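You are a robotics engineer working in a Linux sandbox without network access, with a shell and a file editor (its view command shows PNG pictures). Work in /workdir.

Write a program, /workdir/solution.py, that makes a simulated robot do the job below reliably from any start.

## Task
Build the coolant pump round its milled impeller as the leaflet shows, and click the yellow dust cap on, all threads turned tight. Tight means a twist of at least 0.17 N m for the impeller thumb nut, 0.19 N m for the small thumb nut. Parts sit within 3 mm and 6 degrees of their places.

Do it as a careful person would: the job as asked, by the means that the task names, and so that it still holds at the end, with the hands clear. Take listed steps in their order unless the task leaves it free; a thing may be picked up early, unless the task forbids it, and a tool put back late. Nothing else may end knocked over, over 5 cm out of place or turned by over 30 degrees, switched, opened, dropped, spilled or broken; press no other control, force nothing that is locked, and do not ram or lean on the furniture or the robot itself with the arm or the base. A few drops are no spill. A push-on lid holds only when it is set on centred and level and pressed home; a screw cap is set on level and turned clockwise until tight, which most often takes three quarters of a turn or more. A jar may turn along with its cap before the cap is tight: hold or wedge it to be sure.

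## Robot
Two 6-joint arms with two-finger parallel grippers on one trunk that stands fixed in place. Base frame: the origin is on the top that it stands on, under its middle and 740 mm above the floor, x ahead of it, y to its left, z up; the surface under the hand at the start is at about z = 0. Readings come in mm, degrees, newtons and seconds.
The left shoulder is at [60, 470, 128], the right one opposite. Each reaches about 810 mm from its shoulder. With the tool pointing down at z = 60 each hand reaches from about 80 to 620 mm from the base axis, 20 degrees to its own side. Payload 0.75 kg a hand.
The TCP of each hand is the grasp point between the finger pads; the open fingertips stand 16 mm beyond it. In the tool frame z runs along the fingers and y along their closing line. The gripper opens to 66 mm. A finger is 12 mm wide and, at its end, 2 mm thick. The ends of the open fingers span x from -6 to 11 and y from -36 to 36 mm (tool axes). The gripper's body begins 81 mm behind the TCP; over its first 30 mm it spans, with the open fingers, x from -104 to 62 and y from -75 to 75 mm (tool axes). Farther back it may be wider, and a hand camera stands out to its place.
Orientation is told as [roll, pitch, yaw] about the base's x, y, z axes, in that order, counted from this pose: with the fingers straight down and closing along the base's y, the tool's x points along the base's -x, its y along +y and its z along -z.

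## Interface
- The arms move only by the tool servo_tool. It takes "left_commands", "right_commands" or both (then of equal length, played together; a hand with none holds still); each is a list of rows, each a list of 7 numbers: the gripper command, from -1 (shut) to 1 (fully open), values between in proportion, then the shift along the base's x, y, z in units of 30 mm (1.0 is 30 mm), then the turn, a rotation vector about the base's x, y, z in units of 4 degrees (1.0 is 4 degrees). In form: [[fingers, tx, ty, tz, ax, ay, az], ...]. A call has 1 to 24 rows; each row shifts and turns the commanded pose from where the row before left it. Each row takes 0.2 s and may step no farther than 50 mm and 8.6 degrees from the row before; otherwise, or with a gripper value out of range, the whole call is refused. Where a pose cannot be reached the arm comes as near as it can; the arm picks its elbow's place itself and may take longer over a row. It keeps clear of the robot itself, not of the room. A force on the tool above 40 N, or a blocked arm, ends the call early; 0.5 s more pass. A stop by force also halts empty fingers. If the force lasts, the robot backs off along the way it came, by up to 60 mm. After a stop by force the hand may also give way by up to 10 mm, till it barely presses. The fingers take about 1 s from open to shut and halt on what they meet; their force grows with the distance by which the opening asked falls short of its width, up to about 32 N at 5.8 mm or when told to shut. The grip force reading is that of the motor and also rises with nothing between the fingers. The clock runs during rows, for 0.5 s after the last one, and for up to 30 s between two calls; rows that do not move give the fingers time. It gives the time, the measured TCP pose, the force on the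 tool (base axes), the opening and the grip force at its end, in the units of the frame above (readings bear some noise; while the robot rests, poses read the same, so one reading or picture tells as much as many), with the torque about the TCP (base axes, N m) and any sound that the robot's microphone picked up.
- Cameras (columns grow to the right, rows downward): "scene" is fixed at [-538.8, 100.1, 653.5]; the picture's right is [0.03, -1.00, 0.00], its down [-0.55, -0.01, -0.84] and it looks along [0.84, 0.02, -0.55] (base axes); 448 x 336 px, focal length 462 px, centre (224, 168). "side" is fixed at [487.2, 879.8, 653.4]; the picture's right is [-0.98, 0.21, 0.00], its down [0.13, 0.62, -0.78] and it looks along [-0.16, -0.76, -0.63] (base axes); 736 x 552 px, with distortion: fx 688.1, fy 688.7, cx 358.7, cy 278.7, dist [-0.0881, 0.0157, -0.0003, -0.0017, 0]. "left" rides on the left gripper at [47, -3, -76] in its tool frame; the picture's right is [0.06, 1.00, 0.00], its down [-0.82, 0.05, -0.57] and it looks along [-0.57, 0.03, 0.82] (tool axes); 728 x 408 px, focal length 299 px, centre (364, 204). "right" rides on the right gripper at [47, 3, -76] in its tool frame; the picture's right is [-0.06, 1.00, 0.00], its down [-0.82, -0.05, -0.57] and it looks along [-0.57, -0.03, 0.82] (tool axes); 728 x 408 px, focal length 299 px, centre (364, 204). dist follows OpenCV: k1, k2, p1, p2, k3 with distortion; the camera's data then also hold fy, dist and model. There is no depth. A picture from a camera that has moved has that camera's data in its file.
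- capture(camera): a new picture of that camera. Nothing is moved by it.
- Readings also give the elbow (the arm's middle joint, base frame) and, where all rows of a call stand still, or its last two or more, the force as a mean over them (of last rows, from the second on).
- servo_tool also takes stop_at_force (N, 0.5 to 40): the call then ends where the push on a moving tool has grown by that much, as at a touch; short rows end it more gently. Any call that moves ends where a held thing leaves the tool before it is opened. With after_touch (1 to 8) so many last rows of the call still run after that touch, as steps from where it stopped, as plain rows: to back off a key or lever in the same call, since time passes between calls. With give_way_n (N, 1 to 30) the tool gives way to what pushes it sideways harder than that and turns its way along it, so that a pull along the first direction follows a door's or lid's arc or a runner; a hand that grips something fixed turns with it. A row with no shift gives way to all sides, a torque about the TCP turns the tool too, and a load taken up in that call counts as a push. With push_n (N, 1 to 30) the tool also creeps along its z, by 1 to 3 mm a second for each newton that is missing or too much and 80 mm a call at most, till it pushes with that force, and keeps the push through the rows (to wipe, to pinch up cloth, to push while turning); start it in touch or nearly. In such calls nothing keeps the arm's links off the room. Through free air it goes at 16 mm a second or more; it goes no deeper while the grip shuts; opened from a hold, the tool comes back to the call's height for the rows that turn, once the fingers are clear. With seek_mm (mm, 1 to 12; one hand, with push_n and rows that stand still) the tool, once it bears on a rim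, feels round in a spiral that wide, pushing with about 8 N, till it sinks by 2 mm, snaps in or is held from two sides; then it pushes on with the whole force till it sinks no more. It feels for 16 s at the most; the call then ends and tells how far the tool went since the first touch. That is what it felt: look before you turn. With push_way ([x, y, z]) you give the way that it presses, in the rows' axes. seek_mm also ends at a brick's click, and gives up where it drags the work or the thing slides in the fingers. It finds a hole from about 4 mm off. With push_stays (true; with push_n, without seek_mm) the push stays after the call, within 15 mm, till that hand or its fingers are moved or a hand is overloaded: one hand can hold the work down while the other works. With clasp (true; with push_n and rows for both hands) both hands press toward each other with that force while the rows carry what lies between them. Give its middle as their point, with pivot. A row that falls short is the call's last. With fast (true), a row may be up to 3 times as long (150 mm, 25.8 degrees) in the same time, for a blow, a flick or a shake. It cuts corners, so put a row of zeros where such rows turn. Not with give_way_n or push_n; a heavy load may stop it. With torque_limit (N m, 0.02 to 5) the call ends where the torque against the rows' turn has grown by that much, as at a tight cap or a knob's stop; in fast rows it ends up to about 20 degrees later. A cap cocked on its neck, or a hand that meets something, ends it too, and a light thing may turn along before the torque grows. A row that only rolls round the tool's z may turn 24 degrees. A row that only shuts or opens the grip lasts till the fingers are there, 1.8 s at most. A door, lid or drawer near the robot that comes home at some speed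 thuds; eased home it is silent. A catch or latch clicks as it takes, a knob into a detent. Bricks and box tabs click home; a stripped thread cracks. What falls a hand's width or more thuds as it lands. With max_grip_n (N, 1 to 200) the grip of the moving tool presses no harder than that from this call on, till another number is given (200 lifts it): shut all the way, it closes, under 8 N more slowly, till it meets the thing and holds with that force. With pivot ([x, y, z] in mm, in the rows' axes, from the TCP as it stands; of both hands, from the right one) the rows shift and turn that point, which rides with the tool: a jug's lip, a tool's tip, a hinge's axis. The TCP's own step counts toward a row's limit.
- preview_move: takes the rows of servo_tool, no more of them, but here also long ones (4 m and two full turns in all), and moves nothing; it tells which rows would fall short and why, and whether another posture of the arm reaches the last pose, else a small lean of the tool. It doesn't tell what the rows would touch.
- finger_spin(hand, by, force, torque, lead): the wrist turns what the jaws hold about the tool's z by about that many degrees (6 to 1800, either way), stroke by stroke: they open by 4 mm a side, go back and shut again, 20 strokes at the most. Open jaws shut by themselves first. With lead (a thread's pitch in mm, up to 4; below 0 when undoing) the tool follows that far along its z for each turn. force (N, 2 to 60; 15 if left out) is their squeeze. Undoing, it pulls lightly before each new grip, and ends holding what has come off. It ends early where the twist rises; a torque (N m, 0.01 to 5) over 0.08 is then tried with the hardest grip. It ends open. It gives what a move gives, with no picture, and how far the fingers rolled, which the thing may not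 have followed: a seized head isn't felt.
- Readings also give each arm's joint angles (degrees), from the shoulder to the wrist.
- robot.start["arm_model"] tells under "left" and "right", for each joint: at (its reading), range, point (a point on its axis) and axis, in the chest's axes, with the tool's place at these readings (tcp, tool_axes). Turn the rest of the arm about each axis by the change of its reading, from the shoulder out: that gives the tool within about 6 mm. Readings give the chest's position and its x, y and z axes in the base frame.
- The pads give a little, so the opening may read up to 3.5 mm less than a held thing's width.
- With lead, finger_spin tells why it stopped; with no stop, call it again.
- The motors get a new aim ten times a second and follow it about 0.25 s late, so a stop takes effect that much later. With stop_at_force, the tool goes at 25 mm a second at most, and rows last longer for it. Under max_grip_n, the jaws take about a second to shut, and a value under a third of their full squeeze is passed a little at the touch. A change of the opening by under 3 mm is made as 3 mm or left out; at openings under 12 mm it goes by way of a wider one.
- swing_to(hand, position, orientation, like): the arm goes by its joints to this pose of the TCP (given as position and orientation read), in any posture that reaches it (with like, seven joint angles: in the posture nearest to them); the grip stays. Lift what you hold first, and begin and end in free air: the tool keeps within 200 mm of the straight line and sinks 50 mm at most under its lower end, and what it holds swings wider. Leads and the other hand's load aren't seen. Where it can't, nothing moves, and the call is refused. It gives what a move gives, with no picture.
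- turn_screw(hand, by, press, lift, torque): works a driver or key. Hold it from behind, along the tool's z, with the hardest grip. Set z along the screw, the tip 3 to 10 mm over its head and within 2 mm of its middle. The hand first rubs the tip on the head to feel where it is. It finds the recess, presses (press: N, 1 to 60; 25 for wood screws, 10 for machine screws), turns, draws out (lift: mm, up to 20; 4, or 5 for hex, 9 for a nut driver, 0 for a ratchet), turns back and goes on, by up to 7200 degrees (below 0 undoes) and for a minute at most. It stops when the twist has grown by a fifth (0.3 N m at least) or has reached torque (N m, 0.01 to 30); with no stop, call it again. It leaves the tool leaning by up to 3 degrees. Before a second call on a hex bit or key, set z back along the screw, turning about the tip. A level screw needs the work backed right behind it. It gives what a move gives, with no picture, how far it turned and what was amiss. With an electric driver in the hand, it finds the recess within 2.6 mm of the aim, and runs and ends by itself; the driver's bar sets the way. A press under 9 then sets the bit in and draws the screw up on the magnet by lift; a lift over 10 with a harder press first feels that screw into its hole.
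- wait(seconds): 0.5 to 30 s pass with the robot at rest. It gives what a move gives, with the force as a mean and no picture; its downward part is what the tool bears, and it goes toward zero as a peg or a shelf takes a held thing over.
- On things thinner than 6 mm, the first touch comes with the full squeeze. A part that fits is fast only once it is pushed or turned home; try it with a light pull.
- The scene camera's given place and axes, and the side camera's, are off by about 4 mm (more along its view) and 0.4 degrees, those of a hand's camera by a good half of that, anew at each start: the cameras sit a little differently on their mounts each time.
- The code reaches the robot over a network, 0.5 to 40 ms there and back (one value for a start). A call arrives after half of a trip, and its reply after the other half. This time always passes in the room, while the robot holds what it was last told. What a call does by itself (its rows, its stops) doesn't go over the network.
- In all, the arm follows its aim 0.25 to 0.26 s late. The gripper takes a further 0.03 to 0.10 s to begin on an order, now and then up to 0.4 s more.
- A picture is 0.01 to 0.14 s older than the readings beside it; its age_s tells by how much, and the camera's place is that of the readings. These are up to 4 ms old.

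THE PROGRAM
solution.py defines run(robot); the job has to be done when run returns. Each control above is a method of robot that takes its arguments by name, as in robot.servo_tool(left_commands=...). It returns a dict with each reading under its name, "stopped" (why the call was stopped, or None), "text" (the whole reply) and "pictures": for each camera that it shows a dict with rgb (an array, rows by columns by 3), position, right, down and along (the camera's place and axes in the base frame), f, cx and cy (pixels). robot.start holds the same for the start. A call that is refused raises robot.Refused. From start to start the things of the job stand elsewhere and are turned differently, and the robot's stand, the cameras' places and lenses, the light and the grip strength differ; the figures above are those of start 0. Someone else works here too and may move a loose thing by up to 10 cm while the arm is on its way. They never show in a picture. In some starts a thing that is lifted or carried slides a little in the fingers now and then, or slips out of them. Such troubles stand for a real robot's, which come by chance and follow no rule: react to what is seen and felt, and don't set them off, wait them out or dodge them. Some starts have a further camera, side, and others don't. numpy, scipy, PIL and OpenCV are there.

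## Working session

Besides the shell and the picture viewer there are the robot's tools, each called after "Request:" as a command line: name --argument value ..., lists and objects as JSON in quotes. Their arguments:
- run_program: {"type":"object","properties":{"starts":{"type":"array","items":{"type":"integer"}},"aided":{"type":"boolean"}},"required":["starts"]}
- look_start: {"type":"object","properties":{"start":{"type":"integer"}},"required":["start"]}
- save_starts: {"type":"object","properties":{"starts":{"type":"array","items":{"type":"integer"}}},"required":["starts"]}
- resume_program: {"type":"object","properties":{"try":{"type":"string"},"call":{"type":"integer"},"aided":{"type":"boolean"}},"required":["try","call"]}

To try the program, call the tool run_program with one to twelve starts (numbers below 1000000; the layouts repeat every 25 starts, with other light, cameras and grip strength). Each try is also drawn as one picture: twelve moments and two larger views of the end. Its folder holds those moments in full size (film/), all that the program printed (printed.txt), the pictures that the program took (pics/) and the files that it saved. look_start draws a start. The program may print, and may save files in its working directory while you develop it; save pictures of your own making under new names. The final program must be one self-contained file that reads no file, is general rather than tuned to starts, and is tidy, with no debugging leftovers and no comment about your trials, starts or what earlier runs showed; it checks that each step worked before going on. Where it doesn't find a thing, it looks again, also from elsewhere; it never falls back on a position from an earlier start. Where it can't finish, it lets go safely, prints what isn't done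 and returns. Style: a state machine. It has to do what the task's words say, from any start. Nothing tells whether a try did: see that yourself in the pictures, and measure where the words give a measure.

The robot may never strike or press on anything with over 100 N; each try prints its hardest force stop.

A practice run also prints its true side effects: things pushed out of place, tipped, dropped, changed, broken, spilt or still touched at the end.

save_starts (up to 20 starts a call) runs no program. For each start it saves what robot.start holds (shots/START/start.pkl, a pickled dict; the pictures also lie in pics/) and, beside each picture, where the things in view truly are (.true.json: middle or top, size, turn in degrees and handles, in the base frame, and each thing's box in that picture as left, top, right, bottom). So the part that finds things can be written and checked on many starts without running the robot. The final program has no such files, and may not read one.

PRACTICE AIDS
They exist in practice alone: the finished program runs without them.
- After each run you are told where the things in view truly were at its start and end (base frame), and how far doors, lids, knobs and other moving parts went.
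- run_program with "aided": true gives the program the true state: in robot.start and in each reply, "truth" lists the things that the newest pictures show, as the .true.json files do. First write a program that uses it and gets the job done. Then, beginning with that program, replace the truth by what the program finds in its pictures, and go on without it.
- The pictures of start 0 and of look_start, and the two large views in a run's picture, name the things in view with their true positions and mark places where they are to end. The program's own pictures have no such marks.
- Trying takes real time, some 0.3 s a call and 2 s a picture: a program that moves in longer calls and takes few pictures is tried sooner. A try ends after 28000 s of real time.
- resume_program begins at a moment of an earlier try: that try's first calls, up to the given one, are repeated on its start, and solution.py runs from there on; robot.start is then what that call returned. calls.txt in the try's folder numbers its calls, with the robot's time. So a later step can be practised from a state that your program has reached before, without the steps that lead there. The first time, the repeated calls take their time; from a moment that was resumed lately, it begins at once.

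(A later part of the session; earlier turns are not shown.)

```bash
cd /workdir && cat src/d_vision.py src/f_sight.py
```

```text
# -------------------------------------------------------------------- vision

class Picture:
    """One camera picture, with the means to fit shapes to it. Poses here are in the camera's frame."""

    BINS = 8

    def __init__(self, data):
        self.rgb = np.ascontiguousarray(data["rgb"][:, :, :3], np.uint8)
        self.height, self.width = self.rgb.shape[:2]
        self.focal = np.array([data["f"], data.get("fy", data["f"])])
        self.centre = np.array([data["cx"], data["cy"]]) - 0.5
        if data.get("dist") is not None:
            K = np.diag([*self.focal, 1.0])
            K[:2, 2] = self.centre
            self.rgb = cv2.undistort(self.rgb, K, np.array(data["dist"], float))
        axes = np.array([data["right"], data["down"], data["along"]], float).T
        self.camera = pose(data["position"], Rotation.from_matrix(axes).as_matrix())
        self.doubt = (5, 0.5, 0.5)      # how far the table's height and its two tilts may differ as seen from there
        self.free = np.ones((self.height, self.width), np.uint8)
        lab = cv2.cvtColor(self.rgb.astype(np.float32) / 255, cv2.COLOR_RGB2Lab)
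        self.tone = np.dstack([cv2.GaussianBlur(lab[:, :, 0], (0, 0), 0.5),
                               1.5 * cv2.GaussianBlur(lab[:, :, 1:], (0, 0), 0.8)])
        self._edge_maps = self._colours = None

    def project(self, points):
        return points[..., :2] / np.maximum(points[..., 2:], 1.0) * self.focal + self.centre

    def ray(self, pixel):
        return np.r_[(np.asarray(pixel, float) - self.centre) / self.focal, 1.0]

    def on_plane(self, pixel, z):
        """Where the ray of a pixel meets the level plane at height z."""
        ray = self.camera[:3, :3] @ self.ray(pixel)
        return self.camera[:3, 3] + ray * (z - self.camera[2, 3]) / min(ray[2], -1e-3)

    def scale_at(self, points):
        """Pixels a mm at points of the room."""
        return self.focal[0] / np.maximum(carry(inverse(self.camera), points)[..., 2], 60)

    def shows(self, pixels, border=2):
        u, v = np.round(pixels).astype(int).T
        inside = (u >= border) & (v >= border) & (u < self.width - border) & (v < self.height - border)
        return inside & (self.free[np.clip(v, 0, self.height - 1), np.clip(u, 0, self.width - 1)] > 0)

    @staticmethod
    def sample(image, pixels):
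        pixels = np.asarray(pixels, np.float32)
        return cv2.remap(image, pixels[..., 0], pixels[..., 1], cv2.INTER_LINEAR, borderMode=cv2.BORDER_REPLICATE)

    @property
    def colours(self):
        """Each pixel's colour by name, told from how it differs from the wooden table's."""
        if self._colours is None:
            logs = np.log(cv2.GaussianBlur(self.rgb.astype(np.float32), (0, 0), 0.7) + 12)
            tones = logs.mean(2), logs[..., 0] - logs[..., 1], logs[..., 2] - logs[..., 1]
            wood = (tones[0] > 4.1) & (abs(tones[1] - 0.26) < 0.19) & (abs(tones[2] + 0.32) < 0.24) & (self.free > 0)
            light, red, blue = (tone - np.median(tone[wood] if wood.any() else tone) for tone in tones)
            grey = (blue - red > 0.15) | (red < -0.085)
            self._colours = np.select(
                [(red < -0.2) & (blue > 0.42) | (red < -0.3) & (blue > 0.2), (red < -0.27) & (blue > -0.1), (blue < -0.13) & (red < 0.12),
                 grey & (light < -0.4) | (light < -1.0), grey], [BLUE, GREEN, YELLOW, BLACK, WHITE], TABLE).astype(np.uint8)
        return self._colours

    def colours_at(self, pixels):
        """The colours at those pixels that the picture shows."""
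        u, v = np.round(pixels[self.shows(pixels, 0)]).astype(int).T
        return self.colours[v, u]

    def visible_edges(self, shape, T, screens=(), clip=True):
        """Edge points of a shape that nothing hides: their numbers, places, pixels, normals and weights."""
        eye = inverse(T)[:3, 3]
        points, tangents, weights = shape.edges(eye)
        seen = carry(T, points)
        pixels = self.project(seen)
        keep = (weights > 0) & (seen[:, 2] > 15) & ~shape.hides(points, eye)
        if clip:
            keep &= self.shows(pixels)
        for other, U in screens:
            back = inverse(U)
            keep &= ~other.hides(carry(back, seen), back[:3, 3], margin=1.0)
        along = self.project(seen + 0.1 * tangents @ T[:3, :3].T) - pixels
        along /= np.maximum(norm(along, axis=1, keepdims=True), 1e-9)
        normals = np.c_[-along[:, 1], along[:, 0]]
        return np.flatnonzero(keep), points[keep], pixels[keep], normals[keep], weights[keep]

    def find_edges(self, pixels, normals, reach):
        """Along each normal, the offset, strength and brightness step of the likeliest edge."""
        steps = np.arange(-np.ceil(reach) - 1, np.ceil(reach) + 1.01, 0.5)
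        line = pixels[:, None] + normals[:, None] * steps[None, :, None]
        side = np.c_[normals[:, 1], -normals[:, 0]][:, None]
        profile = sum(self.sample(self.tone, line + k * side) for k in (-0.8, 0, 0.8)) / 3
        change = profile[:, 2:] - profile[:, :-2]
        slope = norm(change, axis=2)
        before, middle, after = slope[:, :-2], slope[:, 1:-1], slope[:, 2:]
        worth = middle * ((middle >= before) & (middle >= after)) * np.exp(-0.5 * (steps[2:-2] / reach) ** 2)
        rows, best = np.arange(len(pixels)), worth.argmax(1)
        before, middle, after = before[rows, best], middle[rows, best], after[rows, best]
        offset = steps[2:-2][best] + 0.25 * np.clip((after - before) / np.maximum(2 * middle - before - after, 1e-6), -1, 1)
        strength = np.where(worth[rows, best] > 0, middle, 0)
        return offset, strength, change[rows, best + 1, 0] / np.maximum(middle, 1e-6)

    def fit(self, shape, T, spread, reaches=(4, 2.5, 1.5, 1.5), screens=(), axes=np.eye(3)):
        """Moves a shape from T till its edges lie on the picture's.

        spread is how far it may lie from T: three shifts and three turns, in a frame where it has the given axes.
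        """
        change = block_diag(axes, axes, 1)
        stiffness = change.T @ np.diag(1 / np.r_[spread, 0.25] ** 2) @ change
        prior, glow, result = T, 0.0, Fit(T, 0.0, 0, stiffness[:6, :6])
        for reach in reaches:
            _, points, pixels, normals, weights = self.visible_edges(shape, T, screens)
            if len(points) < 8:
                return Fit(T, 0.0, 0, stiffness[:6, :6])
            offset, strength, brighter = self.find_edges(pixels, normals, reach)
            found = pixels + normals * offset[:, None]
            trust = weights * strength ** 2 / (strength ** 2 + 3.0 ** 2)
            for scale in (reach / 2, reach / 3, reach / 4):
                seen = carry(T, points)
                now = self.project(seen)
                miss = ((found - now) * normals).sum(1) + glow * brighter
                pull = np.c_[normals * self.focal, -((now - self.centre) * normals).sum(1)] / seen[:, 2:] @ T[:3, :3]
                J = np.c_[pull, np.cross(points, pull) * np.pi / 180, -brighter]
                w = trust / (1 + (miss / scale) ** 2) ** 2 / 0.5 ** 2
                H = J.T @ (J * w[:, None]) + stiffness
                step = np.linalg.solve(H, J.T @ (w * miss) - stiffness @ np.r_[step_between(prior, T), glow])
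                T, glow = nudge(T, step), glow + step[6]
            hit = trust * np.exp(-0.5 * (miss / 0.7) ** 2)
            result = Fit(T, hit.sum() / weights.sum(), weights.sum(), np.linalg.inv(np.linalg.inv(H)[:6, :6]))
        return result

    def edge_maps(self):
        """For each direction, how much of an edge runs that way at or near each pixel."""
        if self._edge_maps is None:
            gx, gy = (cv2.Sobel(self.tone, cv2.CV_32F, *d, scale=1 / 8) for d in ((1, 0), (0, 1)))
            xx, xy, yy = (gx * gx).sum(2), (gx * gy).sum(2), (gy * gy).sum(2)
            maps = []
            for a in np.arange(self.BINS) * np.pi / self.BINS:
                c, s = np.float32(np.cos(a)), np.float32(np.sin(a))
                across = np.maximum(c * c * xx + 2 * c * s * xy + s * s * yy, 0)
                clean = np.maximum(across - 3 * (xx + yy - across), 0)
                maps.append(cv2.GaussianBlur(clean / (clean + 3.0 ** 2), (0, 0), 1.0))
            maps = np.array(maps)
            self._edge_maps = np.where(self.free > 0, maps, np.float32(0.15))
        return self._edge_maps

    def slide(self, shape, T, reach, screens=()):
        """Slides a shape in its own x-y plane, by up to reach pixels, to where most edges agree."""
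        _, points, pixels, normals, weights = self.visible_edges(shape, T, screens, clip=False)
        if len(points) < 8:
            return 0.0, T
        maps = self.edge_maps()
        bins = np.round(np.arctan2(normals[:, 1], normals[:, 0]) / np.pi * self.BINS).astype(int) % self.BINS
        reach = int(reach)
        total = np.full((2 * reach + 1, 2 * reach + 1), 0.15 * weights.sum(), np.float32)
        for (u, v), k, weight in zip(np.round(pixels).astype(int) - reach, bins, weights):
            u0, v0, u1, v1 = max(u, 0), max(v, 0), min(u + 2 * reach + 1, self.width), min(v + 2 * reach + 1, self.height)
            if u1 > u0 and v1 > v0:
                total[v0 - v:v1 - v, u0 - u:u1 - u] += weight * (maps[k, v0:v1, u0:u1] - 0.15)
        dv, du = np.unravel_index(total.argmax(), total.shape)
        inside = self.shows(pixels, 0)
        middle = carry(T, points[inside].mean(0) if inside.any() else points.mean(0))
        ray = self.ray(self.project(middle) + (du - reach, dv - reach))
        facing = ray @ T[:3, 2]
        if facing * (middle @ T[:3, 2]) <= 1e-3:
            return 0.0, T
        return float(total.max() / weights.sum()), shifted(T, ray * (middle @ T[:3, 2]) / facing - middle)

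    def search(self, shape, T, spread, reach, turns=(0,), screens=(), tries=3):
        """The best fit of a shape that lies up to reach pixels from T, turned by one of turns."""
        starts = sorted((self.slide(shape, T @ pose(axes=rot_z(turn)), reach, screens) for turn in turns),
                        key=lambda start: -start[0])
        return max((self.fit(shape, U, spread, screens=screens) for _, U in starts[:tries]), key=lambda f: f.worth)


class Fit:
    """A fitted pose, the share and the number of edge points that bear it out, and its sureness."""

    def __init__(self, T, share, count, information):
        self.T, self.share, self.count, self.information = T, share, count, information
        self.worth = share * count / (count + 15)


# --------------------------------------------------------------------- sight

LEAFLET, LEAFLET_LEAN = leaflet_shape(), pose(axes=rot([-30, 0, 0]))


class Thing:
    """A part at a pose, with how like it it looked and at how many pixels a mm."""

    def __init__(self, kind, T, likeness=1.0, scale=1.0, in_holder=False):
        self.kind, self.T, self.likeness, self.scale, self.in_holder = kind, T, likeness, scale, in_holder

    @property
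    def worth(self):
        return self.likeness * min(self.scale, 1.5) ** 0.5

    def overlaps(self, other):
        small, large = sorted((self.kind.radius, other.kind.radius))
        return norm(self.T[:2, 3] - other.T[:2, 3]) < 0.6 * large + 0.4 * small + 5 / min(self.scale, other.scale)


def hidden(points, eye, screens, margin=3):
    result = np.zeros(len(points), bool)
    for shape, T in screens:
        result |= shape.hides(carry(inverse(T), points), carry(inverse(T), eye), margin)
    return result


def find_leaflet(pictures):
    """Where the leaflet's board stands: there, its outline has paper inside and none outside."""
    x, y, turn = np.meshgrid(np.arange(250, 800, 12), np.arange(-450, 450, 12), np.arange(-170, -9, 4), indexing="ij")
    places = np.c_[x.ravel(), y.ravel(), turn.ravel()].astype(np.float32)
    for fine in (False, True):
        score = sum(leaflet_score(picture, places, 8 if fine else 16) for picture in pictures)
        best = places[score.argmax()]
        places = best + np.array(list(itertools.product(range(-15, 16, 3), range(-15, 16, 3), range(-4, 5))), np.float32)
    return pose([*best[:2], 0], rot_z(best[2])), score.max()


def leaflet_score(picture, places, margin):
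    paper = (picture.colours == WHITE) * np.clip(picture.tone[..., 0] / np.percentile(picture.tone[..., 0], 95), 0, 1) ** 2
    known = ((picture.colours != BLACK) & (picture.free > 0)).astype(np.float32)
    image = cv2.copyMakeBorder(np.dstack([paper * known, known]).astype(np.float32), 1, 1, 1, 1, cv2.BORDER_CONSTANT)
    points = LEAFLET.points[::1 if margin < 10 else 2]
    inward = np.cross(LEAFLET.tangents, [0, -1, 0])[::1 if margin < 10 else 2] * margin
    back, score = inverse(picture.camera).astype(np.float32), np.zeros(len(places), np.float32)
    c, s = np.cos(np.radians(places[:, 2])), np.sin(np.radians(places[:, 2]))

    def read(point):
        x, y, z = carry(LEAFLET_LEAN, point).astype(np.float32)
        seen = np.c_[places[:, 0] + c * x - s * y, places[:, 1] + s * x + c * y, 0 * c + z] @ back[:3, :3].T + back[:3, 3]
        u, v = np.clip(picture.project(seen) + 1.5, 0, [picture.width + 1, picture.height + 1]).astype(int).T
        return image[v, u].T

    for point, step in zip(points, inward):
        (inside, inside_known), (outside, outside_known) = read(point + step), read(point - step)
        score += (inside - outside) * inside_known * outside_known + 0.3 * (inside - 0.5 * inside_known)
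    return score / len(points)


def patches(picture):
    """Middles, sizes and colours of the patches that stand out from the table."""
    for colours in ([WHITE, BLACK, YELLOW, GREEN, BLUE], [WHITE, GREEN], [WHITE], [BLACK], [YELLOW], [BLUE]):
        mask = np.isin(picture.colours, colours).astype(np.uint8) & picture.free
        mask = cv2.morphologyEx(cv2.morphologyEx(mask, cv2.MORPH_CLOSE, np.ones((3, 3))), cv2.MORPH_OPEN, np.ones((3, 3)))
        count, labels, stats, middles = cv2.connectedComponentsWithStats(mask)
        for i in range(1, count):
            left, top, width, height, area = stats[i]
            if area >= 25:
                window = np.s_[top:top + height, left:left + width]
                yield middles[i], area, np.bincount(picture.colours[window][labels[window] == i], minlength=6) / area


def silhouette(picture, kind, T):
    """The colours within a part's outline and just round it, and the share of the part that is in view."""
    eye = carry(inverse(T), picture.camera[:3, 3])
    shadow = -eye[:2] * kind.height / max(eye[2] - kind.height, 20)
    side = np.linspace(-1, 1, 28) * (1.35 * kind.radius + 0.6 * norm(shadow) + 3)
    ground = np.array([(x + shadow[0] / 2, y + shadow[1] / 2, -0.01) for x in side for y in side])
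    inside = kind.shape.hides(ground, eye, margin=0)
    fringe = ~kind.shape.hides(ground, eye, margin=2) & kind.shape.hides(ground, eye, margin=4 + kind.radius / 6)
    pixels = picture.project(carry(inverse(picture.camera) @ T, ground))
    within = picture.colours_at(pixels[inside])
    return within, picture.colours_at(pixels[fringe]), len(within) / max(inside.sum(), 1)


def likeness(picture, kind, fit):
    """How much a fitted part looks the part, from 0 to 1."""
    within, around, shown = silhouette(picture, kind, picture.camera @ fit.T)
    if shown < 0.55 or len(around) < 4:
        return 0.0
    if kind is PIN:     # it mirrors the table
        return fit.share * (around == TABLE).mean()
    return fit.share * np.isin(within, kind.colours).mean() ** 0.5 * (1 - np.isin(around, kind.colours).mean()) * shown ** 0.3


def sight(picture, kind, place, reach, turns=None):
    """The best fit of a kind of part that stands on the table within reach mm of a pose."""
    T = inverse(picture.camera) @ place
    scale = picture.scale_at(place[:3, 3])
    fit = picture.search(kind.shape, T, (20, 20, *picture.doubt, 10 if kind.period else 0.1), 2 + reach * scale,
                         turns or range(0, kind.period or 1, 6), tries=6 if kind.period == 360 else 3)
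    return Thing(kind, level(picture.camera @ fit.T), likeness(picture, kind, fit), scale)


def sightings(picture, kinds, screens, expected=()):
    """The parts of these kinds that a picture shows, the likeliest first."""
    eye, tried = picture.camera[:3, 3], []
    found = [sight(picture, thing.kind, shifted(thing.T, -UP * thing.T[2, 3]), 12) for thing in expected]
    for middle, area, shares in patches(picture):
        for kind in kinds:
            place = picture.on_plane(middle, kind.height / 2)
            scale = picture.scale_at(place)
            size = area / scale ** 2 / kind.radius ** 2
            if GREEN in kind.colours:
                fits = shares[GREEN] > 0.01 and shares[WHITE] > 0.2 and 0.1 < size < 4
            else:
                fits = shares[kind.colours].sum() > 0.4 and 0.4 < size < 7.5 - min(kind.radius, 45) / 9
            if (fits and scale * kind.radius > 3.5 and eye[2] > 0.55 * norm(place[:2] - eye[:2]) and norm(place[:2]) < 800
                    and not any(other is kind and norm(place - spot) < 0.3 * kind.radius for other, spot in tried)
                    and not hidden([place], eye, screens)[0]):
                tried.append((kind, place))
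                found.append(sight(picture, kind, pose(place * [1, 1, 0]), kind.radius * (0.5 + 0.5 * (GREEN in kind.colours))))
    chosen = []
    for thing in sorted(found, key=lambda thing: -thing.likeness - thing.kind.radius / 300):
        bulky = [(other.kind.shape, other.T) for other in chosen if other.kind.radius > 2 * thing.kind.radius]
        if (thing.likeness > 0.33 and not any(thing.overlaps(other) for other in chosen)
                and not hidden([thing.T[:3, 3] + UP * thing.kind.height / 2], eye, bulky)[0]):
            chosen.append(thing)
    return chosen


def fit_in_hand(picture, load, held, mount, screens):
    """The fit of a load that was last seen at pose held of the tool. Unless the picture speaks against it, it has hardly moved."""
    shape, back, usual = load.kind.shape, inverse(mount), np.array([1.0, 0.6, 3.5, 1.5, 4, 4 if load.kind.period else 0.5])

    def merit(fit):
        slip = step_between(pose(TIP), mount @ fit.T @ inverse(held) @ pose(TIP))
        return fit.worth - 0.02 * ((slip / usual)[:5] ** 2).sum()

    best = picture.fit(shape, back @ held, (0.5, 0.4, 0.5, 0.6, 1, 0.6), (2, 1.5, 1.5), screens, held[:3, :3])
    mark = max(merit(best) + 0.05, 0.25)
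    for slip in np.random.default_rng(0).normal(size=(300, 6)) * usual:
        if best.share > 0.9 * load.likeness:
            break
        start = nudge(pose(TIP), slip) @ pose(-TIP) @ held
        fit = picture.fit(shape, back @ start, (2, 1, 2, 2, 5, 3), (7, 4, 2.5, 1.5, 1.5), screens, start[:3, :3])
        if merit(fit) > mark:
            best, mark = fit, merit(fit)
    return best


def pins_in(picture, holder, likely):
    """The pins that stand in a holder. Where the picture cannot tell, they are taken to be there if that is likely."""
    back, pins = inverse(picture.camera), []
    for x in POCKETS:
        T = holder.T @ pose([x, 0, POCKET_FLOOR])
        fit = picture.fit(PIN.shape, back @ T, (0.6, 0.6, 0.2, 2, 2, 0.1), (2.5, 1.5, 1.5), [(HOLDER.shape, back @ holder.T)])
        note(f"  pin share {fit.share:.2f} n {fit.count:.0f} scale {holder.scale:.2f}", level=2)  #dbg
        if likely and (fit.count < 10 or holder.scale < 1.1):
            pins.append(Thing(PIN, T, 0.3, holder.scale, True))
        elif fit.share > 0.45:
            pins.append(Thing(PIN, picture.camera @ fit.T, fit.share, holder.scale, True))
    return pins
```

```bash
cd /workdir && cat src/e_arm.py
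```

```text
# ---------------------------------------------------------------------- arms

def spin(axis, angles):
    """Turns about the y (1) or z (2) axis, for an array of angles."""
    i, j = (axis + 1) % 3, (axis + 2) % 3
    a = np.radians(angles)
    R = np.zeros(a.shape + (3, 3))
    R[..., axis, axis] = 1
    R[..., i, i] = R[..., j, j] = np.cos(a)
    R[..., j, i] = np.sin(a)
    R[..., i, j] = -np.sin(a)
    return R


class Linkage:
    """An arm's ideal geometry. Its angles are waist, shoulder, elbow, roll, pitch and twist."""

    def __init__(self, model, chest):
        points = np.array(model["point"], float)
        self.shoulder = points[1] + chest
        upper = points[3] - points[1]
        self.upper = rot([0, -model["at"][1], 0]) @ [np.hypot(*upper[:2]) * np.sign(model["at"][1] + 11.2), 0, upper[2]]
        self.fore, self.hand = norm(points[5] - points[3]), norm(model["tcp"] - points[5])

    def joints(self, angles):
        """The elbow, the wrist and the tool's pose, for one set of angles or many."""
        a = np.moveaxis(np.asarray(angles, float), -1, 0)
        waist = spin(2, a[0])
        forearm = waist @ spin(1, a[1] + a[2])
        elbow = self.shoulder + waist @ spin(1, a[1]) @ self.upper
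        wrist = elbow + self.fore * forearm[..., 2]
        T = np.zeros(a[0].shape + (4, 4))
        T[..., :3, :3] = forearm @ spin(2, a[3]) @ spin(1, a[4]) @ spin(2, a[5])
        T[..., :3, 3], T[..., 3, 3] = wrist + self.hand * T[..., :3, 2], 1
        return elbow, wrist, T

    def forward(self, angles):
        return self.joints(angles)[2]

    def solve(self, T):
        """The angles for one pose or many; out of reach, the arm is stretched toward it."""
        x, y, z = np.moveaxis(T[..., :3, 3] - self.hand * T[..., :3, 2] - self.shoulder, -1, 0)
        span, upper, crook = np.sqrt(x * x + y * y + z * z), norm(self.upper), bearing(self.upper[::-2])
        bend = np.arccos(np.clip((span ** 2 - upper ** 2 - self.fore ** 2) / (2 * upper * self.fore), -1, 1))
        lean = np.arctan2(np.hypot(x, y), z) - np.arctan2(self.fore * np.sin(bend), upper + self.fore * np.cos(bend))
        waist, shoulder, elbow = np.degrees(np.arctan2(y, x)), np.degrees(lean) - crook, np.degrees(bend) + crook
        R = np.swapaxes(spin(2, waist) @ spin(1, shoulder + elbow), -1, -2) @ T[..., :3, :3]
        wrist = np.degrees([np.arctan2(R[..., 1, 2], R[..., 0, 2]), np.arccos(np.clip(R[..., 2, 2], -1, 1)),
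                            np.arctan2(R[..., 2, 1], -R[..., 2, 0])])
        return np.stack([waist, shoulder, elbow, *wrist], -1)


class Calibration:
    """A Kalman filter that learns, from pictures of the pedestal, where it stands and how the arms err.

    For each arm: six offsets of the joints, six of its foot, and six for the coarseness of the present
    readings. Then the pedestal's x, y and turn.
    """

    COARSE = 0.045
    SPREAD = [1.0, 0.5, 0.5, 2.0, 2.0, 4.0] + [1.2, 1.2, 1.0, 0.2, 0.2, 0.2] + [COARSE] * 6
    DRIFT = [0.01] * 6 + [0.03] * 3 + [0.005] * 3 + [0] * 6

    def __init__(self):
        self.state = np.zeros(39)
        self.doubt = np.diag(np.r_[self.SPREAD, self.SPREAD, 50, 50, 20] ** 2)

    def errors(self, arm, state=None):
        part = (self.state if state is None else state)[18 * arm.number:]
        foot = pose(arm.linkage.shoulder)
        return part[:6] + part[12:18], nudge(foot, part[6:12]) @ inverse(foot)

    def pedestal(self, state=None):
        x, y, turn = (self.state if state is None else state)[36:]
        return pose([x, y, 0], rot_z(turn))

    def forget(self, numbers, values, spreads):
        self.state[numbers] = values
        self.doubt[numbers, :] = self.doubt[:, numbers] = 0
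        self.doubt[numbers, numbers] = np.square(spreads)

    def pedestal_anew(self, T):
        self.forget([36, 37, 38], [T[0, 3], T[1, 3], bearing(T[:3, 0])], [50, 50, 20])

    def pedestal_nudged(self):
        self.doubt[36:, 36:] += np.diag([0.8, 0.8, 0.4]) ** 2

    def joints_moved(self, arm, moved):
        self.forget(18 * arm.number + 12 + np.flatnonzero(moved), 0, self.COARSE)

    def learn(self, arm, fit, gate):
        """Takes in a fit of the pedestal, unless it is too unlikely. Tells whether it did."""
        def miss(state):
            offsets, foot = self.errors(arm, state)
            camera = foot @ arm.linkage.forward(arm.angles + offsets) @ arm.mount
            return step_between(fit.T, inverse(camera) @ self.pedestal(state))

        noise = 2 * np.linalg.inv(fit.information) + np.diag([0.12, 0.12, 0.2, 0.06, 0.06, 0.04]) ** 2
        doubt = self.doubt + np.diag(np.r_[self.DRIFT, self.DRIFT, 0.05, 0.05, 0.03] ** 2)
        state, J = self.state, np.zeros((6, 39))
        for _ in range(3):
            now = miss(state)
            for i in np.r_[18 * arm.number + np.arange(18), 36:39]:
                J[:, i] = (miss(state + 0.01 * (np.arange(39) == i)) - now) / 0.01
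            news, weight = J @ (state - self.state) - now, np.linalg.inv(J @ doubt @ J.T + noise)
            gain = doubt @ J.T @ weight
            state = self.state + gain @ news
        if news @ weight @ news > gate:
            return False
        self.state, self.doubt = state, doubt - gain @ J @ doubt
        self.doubt = (self.doubt + self.doubt.T) / 2
        return True


class Trouble(Exception):
    """A move did not go as it should."""


class Dropped(Trouble):
    """The load has left the fingers."""


class Arm:
    """One arm. Poses are true ones, as far as the calibration knows; angles are those of the motors.

    A soft joint with friction rests off its aim: by its droop, and by its play times slack, which is
    1 or -1 after it has moved, less after its aim has turned back, and more while it presses on something.
    """

    FINE = np.array([0.04, 0.08, 0.05, 0.04, 0.04, 0.12])
    LOWEST = np.array([-172, -100, 30, -170, 10, -168])
    HIGHEST = np.array([172, 68, 168, 170, 122, 168])
    OPEN = 66.0

    def __init__(self, robot, hand, calibration):
        self.robot, self.hand, self.calibration = robot, hand, calibration
        self.number = list(MOUNTS).index(hand)
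        self.linkage = Linkage(robot.start["arm_model"][hand], np.array(robot.start["chest position"], float))
        self.angles, self.trim = np.zeros(6), np.zeros(6)       # trim is what the model of the droop misses
        self.opening, self.mount, self.calibrated = self.OPEN, MOUNTS[hand], False
        self.load, self.held = None, None       # the thing in the fingers, and its pose in the tool frame
        self.view = None                        # a picture with open fingers, for judging what others would show
        self.take_readings(robot.start)
        self.aim, self.adrift = self.angles + self.droop(self.angles), True

    def take_readings(self, reply):
        axes = Rotation.from_euler("xyz", reply[self.hand + "_orientation"], degrees=True).as_matrix() @ DOWN
        before, self.angles = self.angles, self.linkage.solve(pose(reply[self.hand + "_position"], axes))
        self.calibration.joints_moved(self, np.abs(self.angles - before) > self.FINE)
        self.width, self.reply = reply[self.hand + "_width"], reply

    def pose_at(self, angles):
        offsets, foot = self.calibration.errors(self)
        return foot @ self.linkage.forward(angles + offsets)

    def angles_for(self, T):
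        offsets, foot = self.calibration.errors(self)
        return self.linkage.solve(inverse(foot) @ T) - offsets

    def allows(self, angles):
        return ((angles > self.LOWEST) & (angles < self.HIGHEST)).all(-1)

    @property
    def pose(self):
        return self.pose_at(self.angles)

    def miss(self, T, point):
        """The way from a point of the tool to where it is at pose T."""
        return carry(T, point) - carry(self.pose, point)

    @property
    def torque(self):
        """The twist with which the hand's load resists a clockwise turn."""
        return -float(np.dot(self.reply[self.hand + "_wrist_torque"], self.linkage.forward(self.angles)[:3, 2]))

    def heard(self, sound):
        return any(line.startswith("heard") and sound in line for line in self.reply["text"].splitlines())

    @property
    def push(self):
        """The force with which the hand presses down."""
        return self.reply[self.hand + "_ft_force"][2]

    def droop(self, angles):
        elbow, wrist, T = self.linkage.joints(angles)
        elbow, wrist, tool = (norm((point - self.linkage.shoulder)[:2]) for point in (elbow, wrist, T[:3, 3]))
        elbow *= np.sign(angles[1] + bearing(self.linkage.upper[::-2]))
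        weight = self.load.kind.weight if self.load else 0
        return np.array([0, -0.0026 * wrist - weight * tool / 2300,
                         -0.00155 * (wrist - elbow) - weight * (tool - elbow) / 4000, 0, 0.05, 0])

    def play(self, angles):
        radius = norm((self.linkage.joints(angles)[1] - self.linkage.shoulder)[:2])
        return np.array([0.12, 0.25 + 0.0018 * radius, 0.5, 0.11, 0.26, 0.16])

    def aim_for(self, angles, slack):
        return angles + self.droop(angles) + self.trim + slack * self.play(angles)

    @property
    def slack(self):
        return (self.aim - self.aim_for(self.angles, 0)) / self.play(self.angles)

    def balls(self, angles, width, load=True):
        """The middles and radii of balls that fill the arm, the hand and its load, for a list of angles."""
        offsets, foot = self.calibration.errors(self)
        elbow, wrist, T = self.linkage.joints(np.asarray(angles) + offsets)
        hand = hand_balls(width)
        if load and self.load:
            part = self.load.kind.balls()
            hand = np.vstack([hand, np.c_[carry(self.held, part[:, :3]), part[:, 3]]])
        along = np.linspace(0, 1, 6)[:, None]
        middles = np.concatenate([hand[:, :3] @ np.swapaxes(T[:, :3, :3], 1, 2) + T[:, None, :3, 3],
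                                  elbow[:, None] * (1 - along) + wrist[:, None] * along], 1)
        return carry(foot, middles), np.r_[hand[:, 3], np.full(6, 38.0)]

    def look(self):
        return self.mounted(Picture(self.robot.capture(camera=self.hand)["pictures"][self.hand]))

    def mounted(self, picture, width=None):
        """Gives a picture of this hand's camera its place, and masks the fingers."""
        picture.camera, picture.doubt = self.pose @ self.mount, (2, 0.4, 0.4) if self.calibrated else (15, 4, 4)
        covered = np.zeros_like(picture.free)
        for outline in finger_outlines(width or self.width):
            cv2.fillPoly(covered, [np.round(picture.project(carry(inverse(self.mount), outline))).astype(np.int32)], 1)
        picture.free = 1 - cv2.dilate(covered, np.ones((7, 7), np.uint8))
        return picture

    def find_mount(self, picture):
        """Finds from the fingers' outlines how the camera sits on the hand."""
        fit = picture.fit(fingers_shape(self.width), inverse(MOUNTS[self.hand]), (2, 2, 2, 0.25, 0.25, 0.25),
                          reaches=(20, 10, 5, 2.5, 1.5))
        if fit.share > 0.7:
            self.mount = inverse(fit.T)
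        return fit.share > 0.7

    def anchor(self):
        """Makes the robot's aim known again after a call that ended early, without moving the arm."""
        if self.adrift:
            aim = self.aim_for(self.angles, 0)
            T = self.linkage.forward(aim)
            orientation = Rotation.from_matrix(T[:3, :3] @ DOWN).as_euler("xyz", degrees=True)
            try:
                reply = self.robot.swing_to(hand=self.hand, position=T[:3, 3].tolist(), orientation=orientation.tolist(),
                                            like=list(self.reply[self.hand + "_joint angles"]))
            except self.robot.Refused:
                return
            self.take_readings(reply)
            self.aim, self.adrift = aim, bool(reply["stopped"])

    def rows(self, aims):
        poses = self.linkage.forward(np.array(aims))
        return [[self.opening / 33 - 1, *((B[:3, 3] - A[:3, 3]) / 30).tolist(),
                 *(rotvec(B[:3, :3] @ A[:3, :3].T) / 4).tolist()] for A, B in zip(poses, poses[1:])]

    def reaches(self, poses):
        """Asks the robot whether it can go through these poses."""
        rows = self.rows([self.aim, *(self.angles_for(T) for T in poses)])
        return "fall short" not in self.robot.preview_move(**{self.hand + "_commands": rows})["text"]

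    def send(self, aims, told=np.zeros(6), way=np.zeros(6), **options):
        """Takes the aim through a list of angles, so that the joints move as told, at last in the given way.

        Tells whether the call ran to its end.
        """
        start = self.angles
        reply = self.robot.servo_tool(**{self.hand + "_commands": self.rows([self.aim, *aims])}, **options)
        self.take_readings(reply)
        self.calibration.joints_moved(self, np.abs(told) > self.FINE)
        if reply["stopped"] or "short by" in reply["text"]:
            note("  stopped:", reply["stopped"] or [l[:400] for l in reply["text"].splitlines() if "short by" in l], level=2 if options else 0)  #dbg
            self.aim, self.adrift = self.angles, True
            self.check_load()
            return False
        JOINTS.append((SPY.n, self.hand, self.aim, aims[-1], start, self.angles, told, self.trim, self.droop(self.angles), self.reply[self.hand + "_ft_force"], len(aims)))  #dbg
        self.aim = aims[-1]
        free = (np.abs(told) > 0.1) & (np.abs(self.angles - start - told) < 0.4 * np.abs(told))
        limit = 0.1 + 0.4 * self.play(self.angles)
        self.trim = np.clip(self.trim + free * (self.aim - self.aim_for(self.angles, way)), -limit, limit)
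        self.check_load()
        return True

    def check_load(self):
        if self.load and (self.width < 0.4 * self.load.kind.width or "held thing left" in (self.reply["stopped"] or "")):
            raise Dropped(f"the {self.load.kind.name} has slipped out of the fingers")

    def bridge(self, start, end, shift=46, turn=8):
        """Angles from start to end that lie a row apart at most."""
        step = step_between(*self.linkage.forward(np.array([start, end])))
        return list(np.linspace(start, end, int(max(norm(step[:3]) / shift, norm(step[3:]) / turn)) + 2)[1:])

    def follow(self, path):
        """Takes the joints through a list of angles, making up for the play wherever one turns back."""
        self.anchor()
        path = list(path)
        while path:
            start, slack, reached, aims = self.angles, np.clip(self.slack, -1, 1), self.angles, []
            while path and len(aims) < 20:
                step = path.pop(0) - reached
                moving = np.abs(step) > self.FINE
                slack, reached = np.where(moving, np.sign(step), slack), reached + step * moving
                aims += self.bridge(aims[-1] if aims else self.aim, self.aim_for(reached, slack))
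            if not self.send(aims[:24], reached - start, slack):
                return False
        return True

    def sweep(self, stations):
        """A smooth list of angles through the stations, a row apart."""
        stations = np.array([self.angles, *stations])
        fine = np.vstack([np.linspace(a, b, 12, endpoint=False) for a, b in zip(stations, stations[1:])] + [stations[-1]])
        poses = self.linkage.forward(fine)
        shifts = norm(np.diff(poses[:, :3, 3], axis=0), axis=1)
        turns = norm(rotvec(poses[1:, :3, :3] @ np.swapaxes(poses[:-1, :3, :3], 1, 2)), axis=1)
        rows = np.r_[0, np.cumsum(np.maximum(shifts / 40, turns / 7) + 1e-9)]
        marks = np.linspace(0, 1, int(rows[-1]) + 3)
        marks = rows[-1] * np.interp(marks, (0, marks[1], marks[-2], 1), (0, marks[1] / 2, (marks[-2] + 1) / 2, 1))
        return np.array([np.interp(marks[1:], rows, column) for column in fine.T]).T

    def glide(self, T, pace=12.0):
        """Goes to a pose along a straight line, by pace mm a row."""
        start = self.pose
        step = step_between(start, T)
        count = int(max(norm(step[:3]) / pace, norm(step[3:]) / 6)) + 1
        return self.follow([self.angles_for(nudge(start, step * (k + 1) / count)) for k in range(count)])

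    def rise(self, height, pace=10.0):
        """Goes straight up till the tool is that high."""
        goal = shifted(self.pose, [0, 0, height - self.pose[2, 3]])
        for _ in range(3):
            if self.pose[2, 3] < height - 5:
                self.glide(goal, pace)

    def creep(self, step, pace=3.0):
        """Shifts the tool without turning it. Only the waist's play is made up for, so that this
        is exact as long as the tool goes on sinking."""
        self.anchor()
        goal = self.angles_for(shifted(self.pose, step))
        now, then = self.linkage.forward(np.array([self.angles, goal]))[:, :3, 3]
        step, told, slack = then - now, goal - self.angles, self.slack[0]
        if abs(told[0]) > self.FINE[0] and np.sign(told[0]) * slack < 1:
            step += np.cross(UP, now - self.linkage.shoulder) * np.radians((np.sign(told[0]) - slack) * self.play(goal)[0])
        start, count = self.linkage.forward(self.aim), min(int(norm(step) / pace) + 1, 24)
        return self.send([self.linkage.solve(shifted(start, step * (k + 1) / count)) for k in range(count)],
                         told, np.sign(told))

    def ease(self, slack=0.9):
        """Takes back so much of the aim that the tool no longer presses."""
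        self.anchor()
        self.send(self.bridge(self.aim, self.aim_for(self.angles, np.clip(self.slack, -slack, slack)), shift=4))

    def twist(self, by, pace=23.0, **options):
        """Turns the last joint alone, by pace degrees a row; clockwise from above is positive."""
        self.anchor()
        turn = np.array([0, 0, 0, 0, 0, by])
        return self.send(np.linspace(self.aim, self.aim + turn, int(abs(by) / pace) + 2)[1:], turn, np.sign(turn), **options)

    def seek(self, force):
        """Lets the robot feel round for the hole beneath the load, and push it in."""
        self.send([self.aim], push_n=force, seek_mm=3, push_way=[0, 0, -1])
        self.aim, self.adrift = self.aim_for(self.angles, 0), True

    def grip(self, opening, force=200):
        self.opening = float(np.clip(opening, 0, self.OPEN))
        self.send([self.aim], max_grip_n=force)
```

```bash
cd /workdir && cat src/g_room.py src/h_plan.py
```

```text
# ---------------------------------------------------------------------- room

def solid(cylinders=(), boxes=()):
    shape = Shape()
    shape.cylinders, shape.boxes = list(cylinders), list(boxes)
    return shape


class Room:
    """What stands where, and ways for the arms that keep clear of it."""

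    CELL = 15
    CELLS = np.stack(np.meshgrid(np.arange(-330, 751, CELL), np.arange(-690, 751, CELL), [0.0], indexing="ij"), -1)[:, :, 0]

    def __init__(self, arms):
        self.things, self.pins_left = [], len(POCKETS)
        self.mirages = []                                       # what seemed to be there from afar, but was not
        self.pedestal = Thing(Kind("pedestal", pedestal_shape(), [GREEN, WHITE, BLUE], 100, PLATE, 360), None)
        self.bare = np.zeros(self.CELLS.shape[:2], bool)        # where the table's top has been seen
        self.searched = np.zeros_like(self.bare)                # what has been seen well since a search began
        self.fixtures = [(solid([(0, 0, 45, 0, 0, 40), (0, 0, 32, 0, 40, 95)]), pose()),
                         (solid([(0, 0, 22, 0, 0, 600)]), pose([0, 0, 70], rot([0, -18.4, 0])))]
        self.fixtures += [(solid([(0, 0, 105, 0, 0, 20), (0, 0, 80, 0, 20, 150), (-135, 0, 50, 0, 0, 50)]),
                           pose(arm.linkage.shoulder * [1, 1, 0])) for arm in arms]

    def add_leaflet(self, T):
        """Enters the leaflet's board, its foot, and the wall behind it."""
        self.fixtures += [(solid(boxes=[(0, 0, 0, 218, 8, 0, 312)]), T @ LEAFLET_LEAN),
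                          (solid(boxes=[(0, 100, 0, 215, 100, 0, 3), (0, 830, 0, 1200, 600, 0, 1200)]), T)]

    def screens(self):
        return self.fixtures + [(self.pedestal.kind.shape, self.pedestal.T)] * (self.pedestal.T is not None)

    def hiding(self, picture):
        """What may hide a part that is being handled, in a camera's frame."""
        holders = [thing for thing in self.things if thing.kind is HOLDER]
        return [(thing.kind.shape, inverse(picture.camera) @ thing.T) for thing in [self.pedestal, *holders]]

    def forget(self, thing):
        self.things = [other for other in self.things if other is not thing]

    def in_view(self, picture, points, least_scale):
        """Which points a picture shows, steeply and large enough."""
        eye, scale = picture.camera[:3, 3], picture.scale_at(points)
        seen = carry(inverse(picture.camera), points)
        shown = (seen[:, 2] > 60) & (scale > least_scale) & (eye[2] > 0.6 * norm(points[:, :2] - eye[:2], axis=1))
        shown[shown] = picture.shows(picture.project(seen[shown]), 8)
        shown[shown] = ~hidden(points[shown], eye, self.screens(), 10)
        return shown

    def observe(self, picture):
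        """Takes in the loose parts that a picture shows, and forgets those that it shows to be gone. Returns the former."""
        cells = self.CELLS.reshape(-1, 3)
        shown = self.in_view(picture, cells, 0.3)
        colours = picture.colours_at(picture.project(carry(inverse(picture.camera), cells[shown])))
        self.bare.reshape(-1)[np.flatnonzero(shown)[colours == TABLE]] = True
        self.searched.reshape(-1)[shown & (picture.scale_at(cells) > 0.7)] = True
        expected = [thing for thing in self.things if not thing.in_holder
                    and self.in_view(picture, thing.T[None, :3, 3], min(0.8 * thing.scale, 1.0))[0]]
        for thing in expected:
            within = silhouette(picture, thing.kind, thing.T)[0]
            if thing.kind is not PIN and len(within) and (within == TABLE).mean() > 0.9:
                self.forget(thing)
        seen = [new for new in sightings(picture, LOOSE, self.screens(), expected)
                if not any(new.kind is old.kind and new.overlaps(old) and new.scale < 1.3 * old.scale for old in self.mirages)]
        for new in list(seen):
            rivals = [thing for thing in self.things if not thing.in_holder and thing.overlaps(new)]
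            if new.scale > 1.2 and new.likeness > 0.5 or all(new.worth > 0.8 * thing.worth for thing in rivals):
                self.things = [thing for thing in self.things if thing not in rivals] + [new]
                if new.kind is HOLDER and new.likeness > 0.45:
                    pins = pins_in(picture, new, self.pins_left > 0)
                    self.things = [thing for thing in self.things if not thing.in_holder] + pins
                    seen += pins
        note_sightings(picture, seen)  #dbg
        return [thing for thing in seen if thing in self.things]

    def gap(self, middles, radii, but=()):
        """For each set of balls, how near it comes to anything."""
        least = np.full(len(middles), 100.0)
        low, high = middles.min((0, 1)) - 200, middles.max((0, 1)) + 200
        near = [(thing.kind.shape, thing.T) for thing in self.things
                if thing not in but and (thing.T[:3, 3] > low).all() and (thing.T[:3, 3] < high).all()]
        for shape, T in self.screens() + near:
            least = np.minimum(least, (shape.gap(carry(inverse(T), middles)) - radii).min(1))
        return least

    def clearance(self, arm, angles, width, but=(), load=True):
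        return self.gap(*arm.balls(angles, width, load), but=but)

    def route(self, arm, goal):
        """The shortest of a few ways to the angles goal that keeps clear and high, or else the clearest."""
        def raised(angles, height, radius):
            T = arm.linkage.forward(angles)
            T[2, 3] = max(T[2, 3], height)
            wrist = T[:3, 3] - arm.linkage.hand * T[:3, 2] - arm.linkage.shoulder
            now = norm(wrist[:2])
            wanted = min(max(now, 190), radius, np.sqrt(max(575 ** 2 - wrist[2] ** 2, 1e4)))
            return arm.linkage.solve(shifted(T, np.r_[wrist[:2] * (wanted / now - 1), 0]))

        def gaps(path):
            middles, radii = arm.balls(path, arm.width if arm.load else max(arm.width, arm.opening))
            return np.minimum(self.gap(middles, radii), (middles[..., 2] - radii).min(1) - 40)

        ends, best = gaps([arm.angles, goal]), (np.inf, None, 0)
        for height, radius in itertools.product((0, 140, 200, 260, 330), (600, 400, 300, 200)):
            stations = [raised(arm.angles, height, 600), raised(arm.angles, height, radius),
                        raised(goal, height, radius), raised(goal, height, 600), goal]
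            path = arm.sweep(stations if height or radius < 600 else [goal])
            if len(path) < best[0]:
                steps, free = np.arange(len(path)), gaps(path)
                wanted = np.minimum(45, np.minimum(ends[0] + 8 * steps, ends[1] + 8 * steps[::-1]))
                best = min(best, (len(path) + 4 * max((wanted - free).max(), 0), path, free.min()), key=lambda way: way[0])
        note(f"  route gap {best[2]:.0f} ends", ends, level=0 if best[2] < min(*ends, 25) - 5 else 3)  #dbg
        return best[1]


# ------------------------------------------------------------------ planning

class Step:
    """A part and its seat on the pedestal.

    entry is how far above the seat it first meets what guides it, and rest where it comes to lie by a push
    of that many newtons. A nut is turned down from there.
    """

    def __init__(self, kind, place, entry, turns=range(0, 360, 15), push=7, rest=0, pitch=0):
        self.kind, self.entry, self.push, self.rest, self.pitch = kind, entry, push, rest, pitch
        self.seats = [pose(place, rot_z(turn)) for turn in turns]


STEPS = [Step(SEAL, (0, 0, 40), SHAFT_TOP - 40, push=13),
         Step(SPACER, (0, 0, 49), SHAFT_TOP - 49),
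         *(Step(PIN, polar(HOLE_CIRCLE, angle, 26), 14) for angle in HOLES),
         Step(IMPELLER, (0, 0, 58), SHAFT_TOP - 58, range(30, 390, 60)),
         Step(IMPELLER_NUT, (0, 0, 89), SHAFT_TOP - 89, push=6, rest=7, pitch=1.25),
         Step(CASING, (0, 0, 40), STUD_TOP - 40, [0]),
         Step(COVER, (0, 0, 80), STUD_TOP - 80, [0, 120, 240]),
         *(Step(NUT, polar(STUD_CIRCLE, angle, 88), STUD_TOP - 88, push=6, rest=6, pitch=1) for angle in STUDS),
         Step(CAP, (0, 0, 108), 10, push=18)]

NEVER = 1e3     # the cost of what cannot be done


def tip_for(kind):
    """The point of the tool that is set on a part's axis or wall; nuts turn about the tool's own axis."""
    return TIP * [0, 1, 1] if kind in (NUT, IMPELLER_NUT) else TIP


def opening_for(kind):
    return min(kind.width + 21, Arm.OPEN)


def let_go_at(kind):
    """How wide the fingers open on the pedestal; inside the casing there is little room."""
    return kind.width + (5 if kind is CASING else 8)


def grasps(kind):
    """Tool poses in the part's frame, and how far each leans."""
    if kind is CASING:
        spots = [(polar(34, angle), angle + turn) for angle in range(0, 360, 60) for turn in (90, -90)]
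    else:
        spots = [(np.zeros(3), turn) for turn in range(0, 360, 60 if kind is IMPELLER else 15)]
    leans, corner = ((0, -8, 8, -16), 0) if kind is CASING else ((0, -8, 8, -16, 16, -24, 24, -30), 1 / 13)
    poses = [pose(spot + UP * (kind.grip_z + abs(lean) * corner), rot_z(turn) @ DOWN @ rot([0, lean, 0])) @ pose(-tip_for(kind))
             for lean in leans for spot, turn in spots]
    return np.array(poses), np.repeat(np.abs(leans), len(spots))


def distinct(poses):
    """The numbers of the poses that differ, and for each pose which of them it is."""
    _, first, back = np.unique(np.round(poses.reshape(-1, 16) + 1e-4, 2), axis=0, return_index=True, return_inverse=True)
    return first, back.ravel()


class Planner:
    """Chooses arms, grasps and places by their cost: for little room, a stretched elbow and a twisted wrist."""

    def __init__(self, arms, room):
        self.arms, self.room, self.banned = arms, room, []

    def costs(self, arm, poses, lifts, width, elbow, but=(), twist=0):
        """The cost of each tool pose, reached from the given offsets, with an elbow bent that far at least."""
        first, back = distinct(poses)
        ways = np.repeat(poses[first][:, None], lifts.shape[-2], 1)
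        ways[..., :3, 3] += lifts[first] if lifts.ndim == 3 else lifts
        angles = arm.angles_for(ways)
        bend = angles[..., 2].min(1)
        possible = arm.allows(angles).all(1) & (bend > elbow)
        cost = np.full(len(ways), NEVER)
        if possible.any():
            room = self.room.clearance(arm, angles[possible].reshape(-1, 6), width, but, load=False)
            room = room.reshape(-1, ways.shape[1]).min(1)
            at = angles[possible, 0]
            cost[possible] = (np.interp(room, (-3, -2.9, 0, 4, 15), (NEVER, 20, 8, 3, 0)) + np.maximum(60 - bend[possible], 0) ** 2 / 25
                              + np.abs(at[:, 5] - twist) / 50 + np.maximum(np.abs(at[:, 5]) - 140, 0) / 3 + np.abs(at[:, 3]) / 10)
        for other, T in self.banned:
            if other is arm:
                cost[norm((ways[:, 0] - T)[:, :3] * [40, 40, 40, 1], axis=(1, 2)) < 12] = NEVER
        return cost[back]

    def edges_in_view(self, arm, kind, grips, poses):
        """How much of the pedestal the camera sees past a part, for each grip of it and each pose of the tool."""
        picture, pedestal = arm.mounted(copy.copy(arm.view), kind.width), self.room.pedestal
        return np.array([picture.visible_edges(pedestal.kind.shape, inverse(T @ arm.mount) @ pedestal.T,
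                                               [(kind.shape, inverse(grip @ arm.mount))])[4].sum()
                         for grip, T in zip(grips, poses)])

    def seat_costs(self, arm, step, grips, elbow=44):
        """For each pose of the tool in the part's frame, the cost of setting the part on each of its seats."""
        poses = (self.room.pedestal.T @ np.array(step.seats) @ grips[:, None]).reshape(-1, 4, 4)
        lifts = np.outer((0, 12, step.entry + 30), UP)
        cost = self.costs(arm, poses, lifts, let_go_at(step.kind), elbow, twist=-60 * (step.pitch > 0))
        able = np.flatnonzero(cost < NEVER)
        if len(able):
            first, back = distinct(poses[able])
            edges = self.edges_in_view(arm, step.kind, grips[able[first] // len(step.seats)],
                                       pose(UP * (step.entry + 5)) @ poses[able[first]])
            cost[able] += np.interp(edges, (10, 20, 35), (25, 6, 0))[back]
        return cost.reshape(len(grips), -1)

    def overview(self, arm, T):
        """A pose near T from which an arm sees much of the pedestal past its load."""
        sight_line = (T @ arm.mount)[:3, 2] * [1, 1, 0]
        poses = [shifted(T, UP * up - sight_line / norm(sight_line) * back) for back in (0, 30, 60, 90) for up in (0, 30)]
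        poses = [T] + [arm.pose_at(angles) for angles in self.in_the_clear(arm, poses[1:], 10)]
        edges = self.edges_in_view(arm, arm.load.kind, [inverse(arm.held)] * len(poses), poses)
        note("  overview", edges, level=1)  #dbg
        return poses[np.minimum(edges, 40).argmax()]

    def plan(self, thing, step, present=None):
        """The arm and the grasp for a thing, and whether they bring it to its seat or only to a better place."""
        kind, best = thing.kind, (NEVER, None)
        grips, leans = grasps(kind)
        but = [other for other in self.room.things if other is thing or thing.in_holder and other.kind is HOLDER]
        for arm in self.arms:
            poses = thing.T @ grips
            lifts = -poses[:, None, :3, 2] * np.array([0, 15, kind.height - kind.grip_z + 40])[:, None]
            fetch = self.costs(arm, poses, lifts, opening_for(kind), 38, but) + (leans / 8) ** 2
            if arm is present:
                fetch += np.minimum(norm(poses[:, :3, :3] - arm.pose[:3, :3], axis=(1, 2)) * 8, 2.5) - 4
            direct = fetch + self.seat_costs(arm, step, grips).min(1) + NEVER * (leans > 0) * (step.pitch > 0)
            for cost, straight in ((direct, True), (fetch + (60 if kind is PIN else 30), False)):
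                if cost.min() < best[0] and cost.min() < NEVER / 2:
                    best = cost.min(), (arm, grips[cost.argmin()], straight)
        return best

    def resting_place(self, arm, step):
        """A free, level pose for an arm's load, from where an upright hand can take it to its seat."""
        room, kind = self.room, step.kind
        grips, leans = grasps(kind)
        builder = min(self.arms, key=lambda other: self.seat_costs(other, step, grips[leans == 0]).min())
        free = cv2.distanceTransform(room.bare.astype(np.uint8), cv2.DIST_L2, 5) * room.CELL - kind.radius
        cells, free = room.CELLS[free > 10], free[free > 10]
        free = np.minimum(free + 15, room.gap(cells[:, None] + UP * 15, np.array([kind.radius])))
        cost = np.interp(free, (15, 30, 55), (NEVER, 8, 0)) + norm(cells[:, :2] - room.pedestal.T[:2, 3], axis=1) / 100
        for other in (arm, builder):
            cost += np.interp(norm(cells[:, :2] - other.linkage.shoulder[:2], axis=1), (150, 230, 500, 580, 640), (50, 0, 0, 12, 50))
        best = (NEVER, None)
        for i in np.argsort(cost)[:12]:
            places = np.array([pose(cells[i], rot_z(turn)) for turn in range(0, 360, 15)])
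            total = cost[i] + self.costs(arm, places @ inverse(arm.held), np.outer((0, 20, 60), UP), kind.width + 16, 38)
            total += self.costs(builder, places[0] @ grips[leans == 0], np.outer((0, 20, 60), UP), opening_for(kind), 42).min()
            best = min(best, (total.min(), places[total.argmin()]), key=lambda choice: choice[0])
        return best[1]

    def in_the_clear(self, arm, poses, least=40):
        """The angles of those poses that an arm can take with room to spare."""
        angles = arm.angles_for(np.array(poses))
        angles = angles[arm.allows(angles) & (angles[:, 2] > 38)]
        return angles[self.room.clearance(arm, angles, arm.OPEN) > least] if len(angles) else angles

    def hover(self, arm, thing, T):
        """Angles from which the camera sees all of a thing that is to be gripped at pose T."""
        kind = thing.kind
        wide, back = (45 if kind is PIN else kind.radius), kind.height - kind.grip_z + 45
        poses = [T @ pose([side * wide, 0, -back - far * wide]) for side, far in ((0.5, 0.8), (0, 0.8), (0.5, 0), (0, 0))]
        return [*self.in_the_clear(arm, poses, 15), arm.angles_for(poses[-1])][0]

    def round_shoulder(self, arm, radius, angle, height, twist=0):
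        """An upright tool pose; the angle counts from straight ahead toward the other arm."""
        angle *= -np.sign(arm.linkage.shoulder[1])
        return pose(arm.linkage.shoulder * [1, 1, 0] + polar(radius, angle, height), rot_z(angle + twist) @ DOWN)

    def parking(self, arm):
        poses = [self.round_shoulder(arm, radius, angle, 250) for radius in (210, 170) for angle in (45, 65, 85, 105)]
        return [*self.in_the_clear(arm, poses), arm.angles_for(poses[-1])][0]

    def pedestal_views(self, arm):
        """Angles from which an arm's camera sees the pedestal, from different sides."""
        middle = self.room.pedestal.T[:3, 3]
        way = bearing(middle - arm.linkage.shoulder)
        middle = middle - polar(max(norm((middle - arm.linkage.shoulder)[:2]) - 510, 0), way)
        return self.in_the_clear(arm, [pose(middle - polar(60, way + turn) + UP * height, rot_z(way + turn) @ DOWN)
                                       for turn, height in ((0, 185), (70, 185), (-70, 185), (-35, 230), (35, 230), (0, 260))], 25)

    def lookout(self, hints):
        """The arm and the angles from which most is seen of what has not been searched, above all near the hints."""
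        cells = self.room.CELLS[::2, ::2][~self.room.searched[::2, ::2]]
        cells = cells[self.room.gap(cells[:, None] + UP, np.zeros(1)) > 5]
        interest = sum(weight * np.exp(-(norm(cells[:, :2] - place[:2], axis=1) / spread) ** 2) for place, spread, weight in hints)
        best = (0.5, None, None)
        for arm in self.arms:
            picture = copy.copy(arm.view)
            poses = [self.round_shoulder(arm, radius, angle, 230, twist) for radius in (220, 340, 460)
                     for angle in range(-25, 140, 20) for twist in range(-150, 151, 60)]
            for angles in self.in_the_clear(arm, poses):
                picture.camera = arm.pose_at(angles) @ arm.mount
                gain = interest[self.room.in_view(picture, cells, 0.75)].sum() / (1 + np.abs(angles - arm.angles).max() / 400)
                best = max(best, (gain, arm, angles), key=lambda choice: choice[0])
        return best[1:]
```

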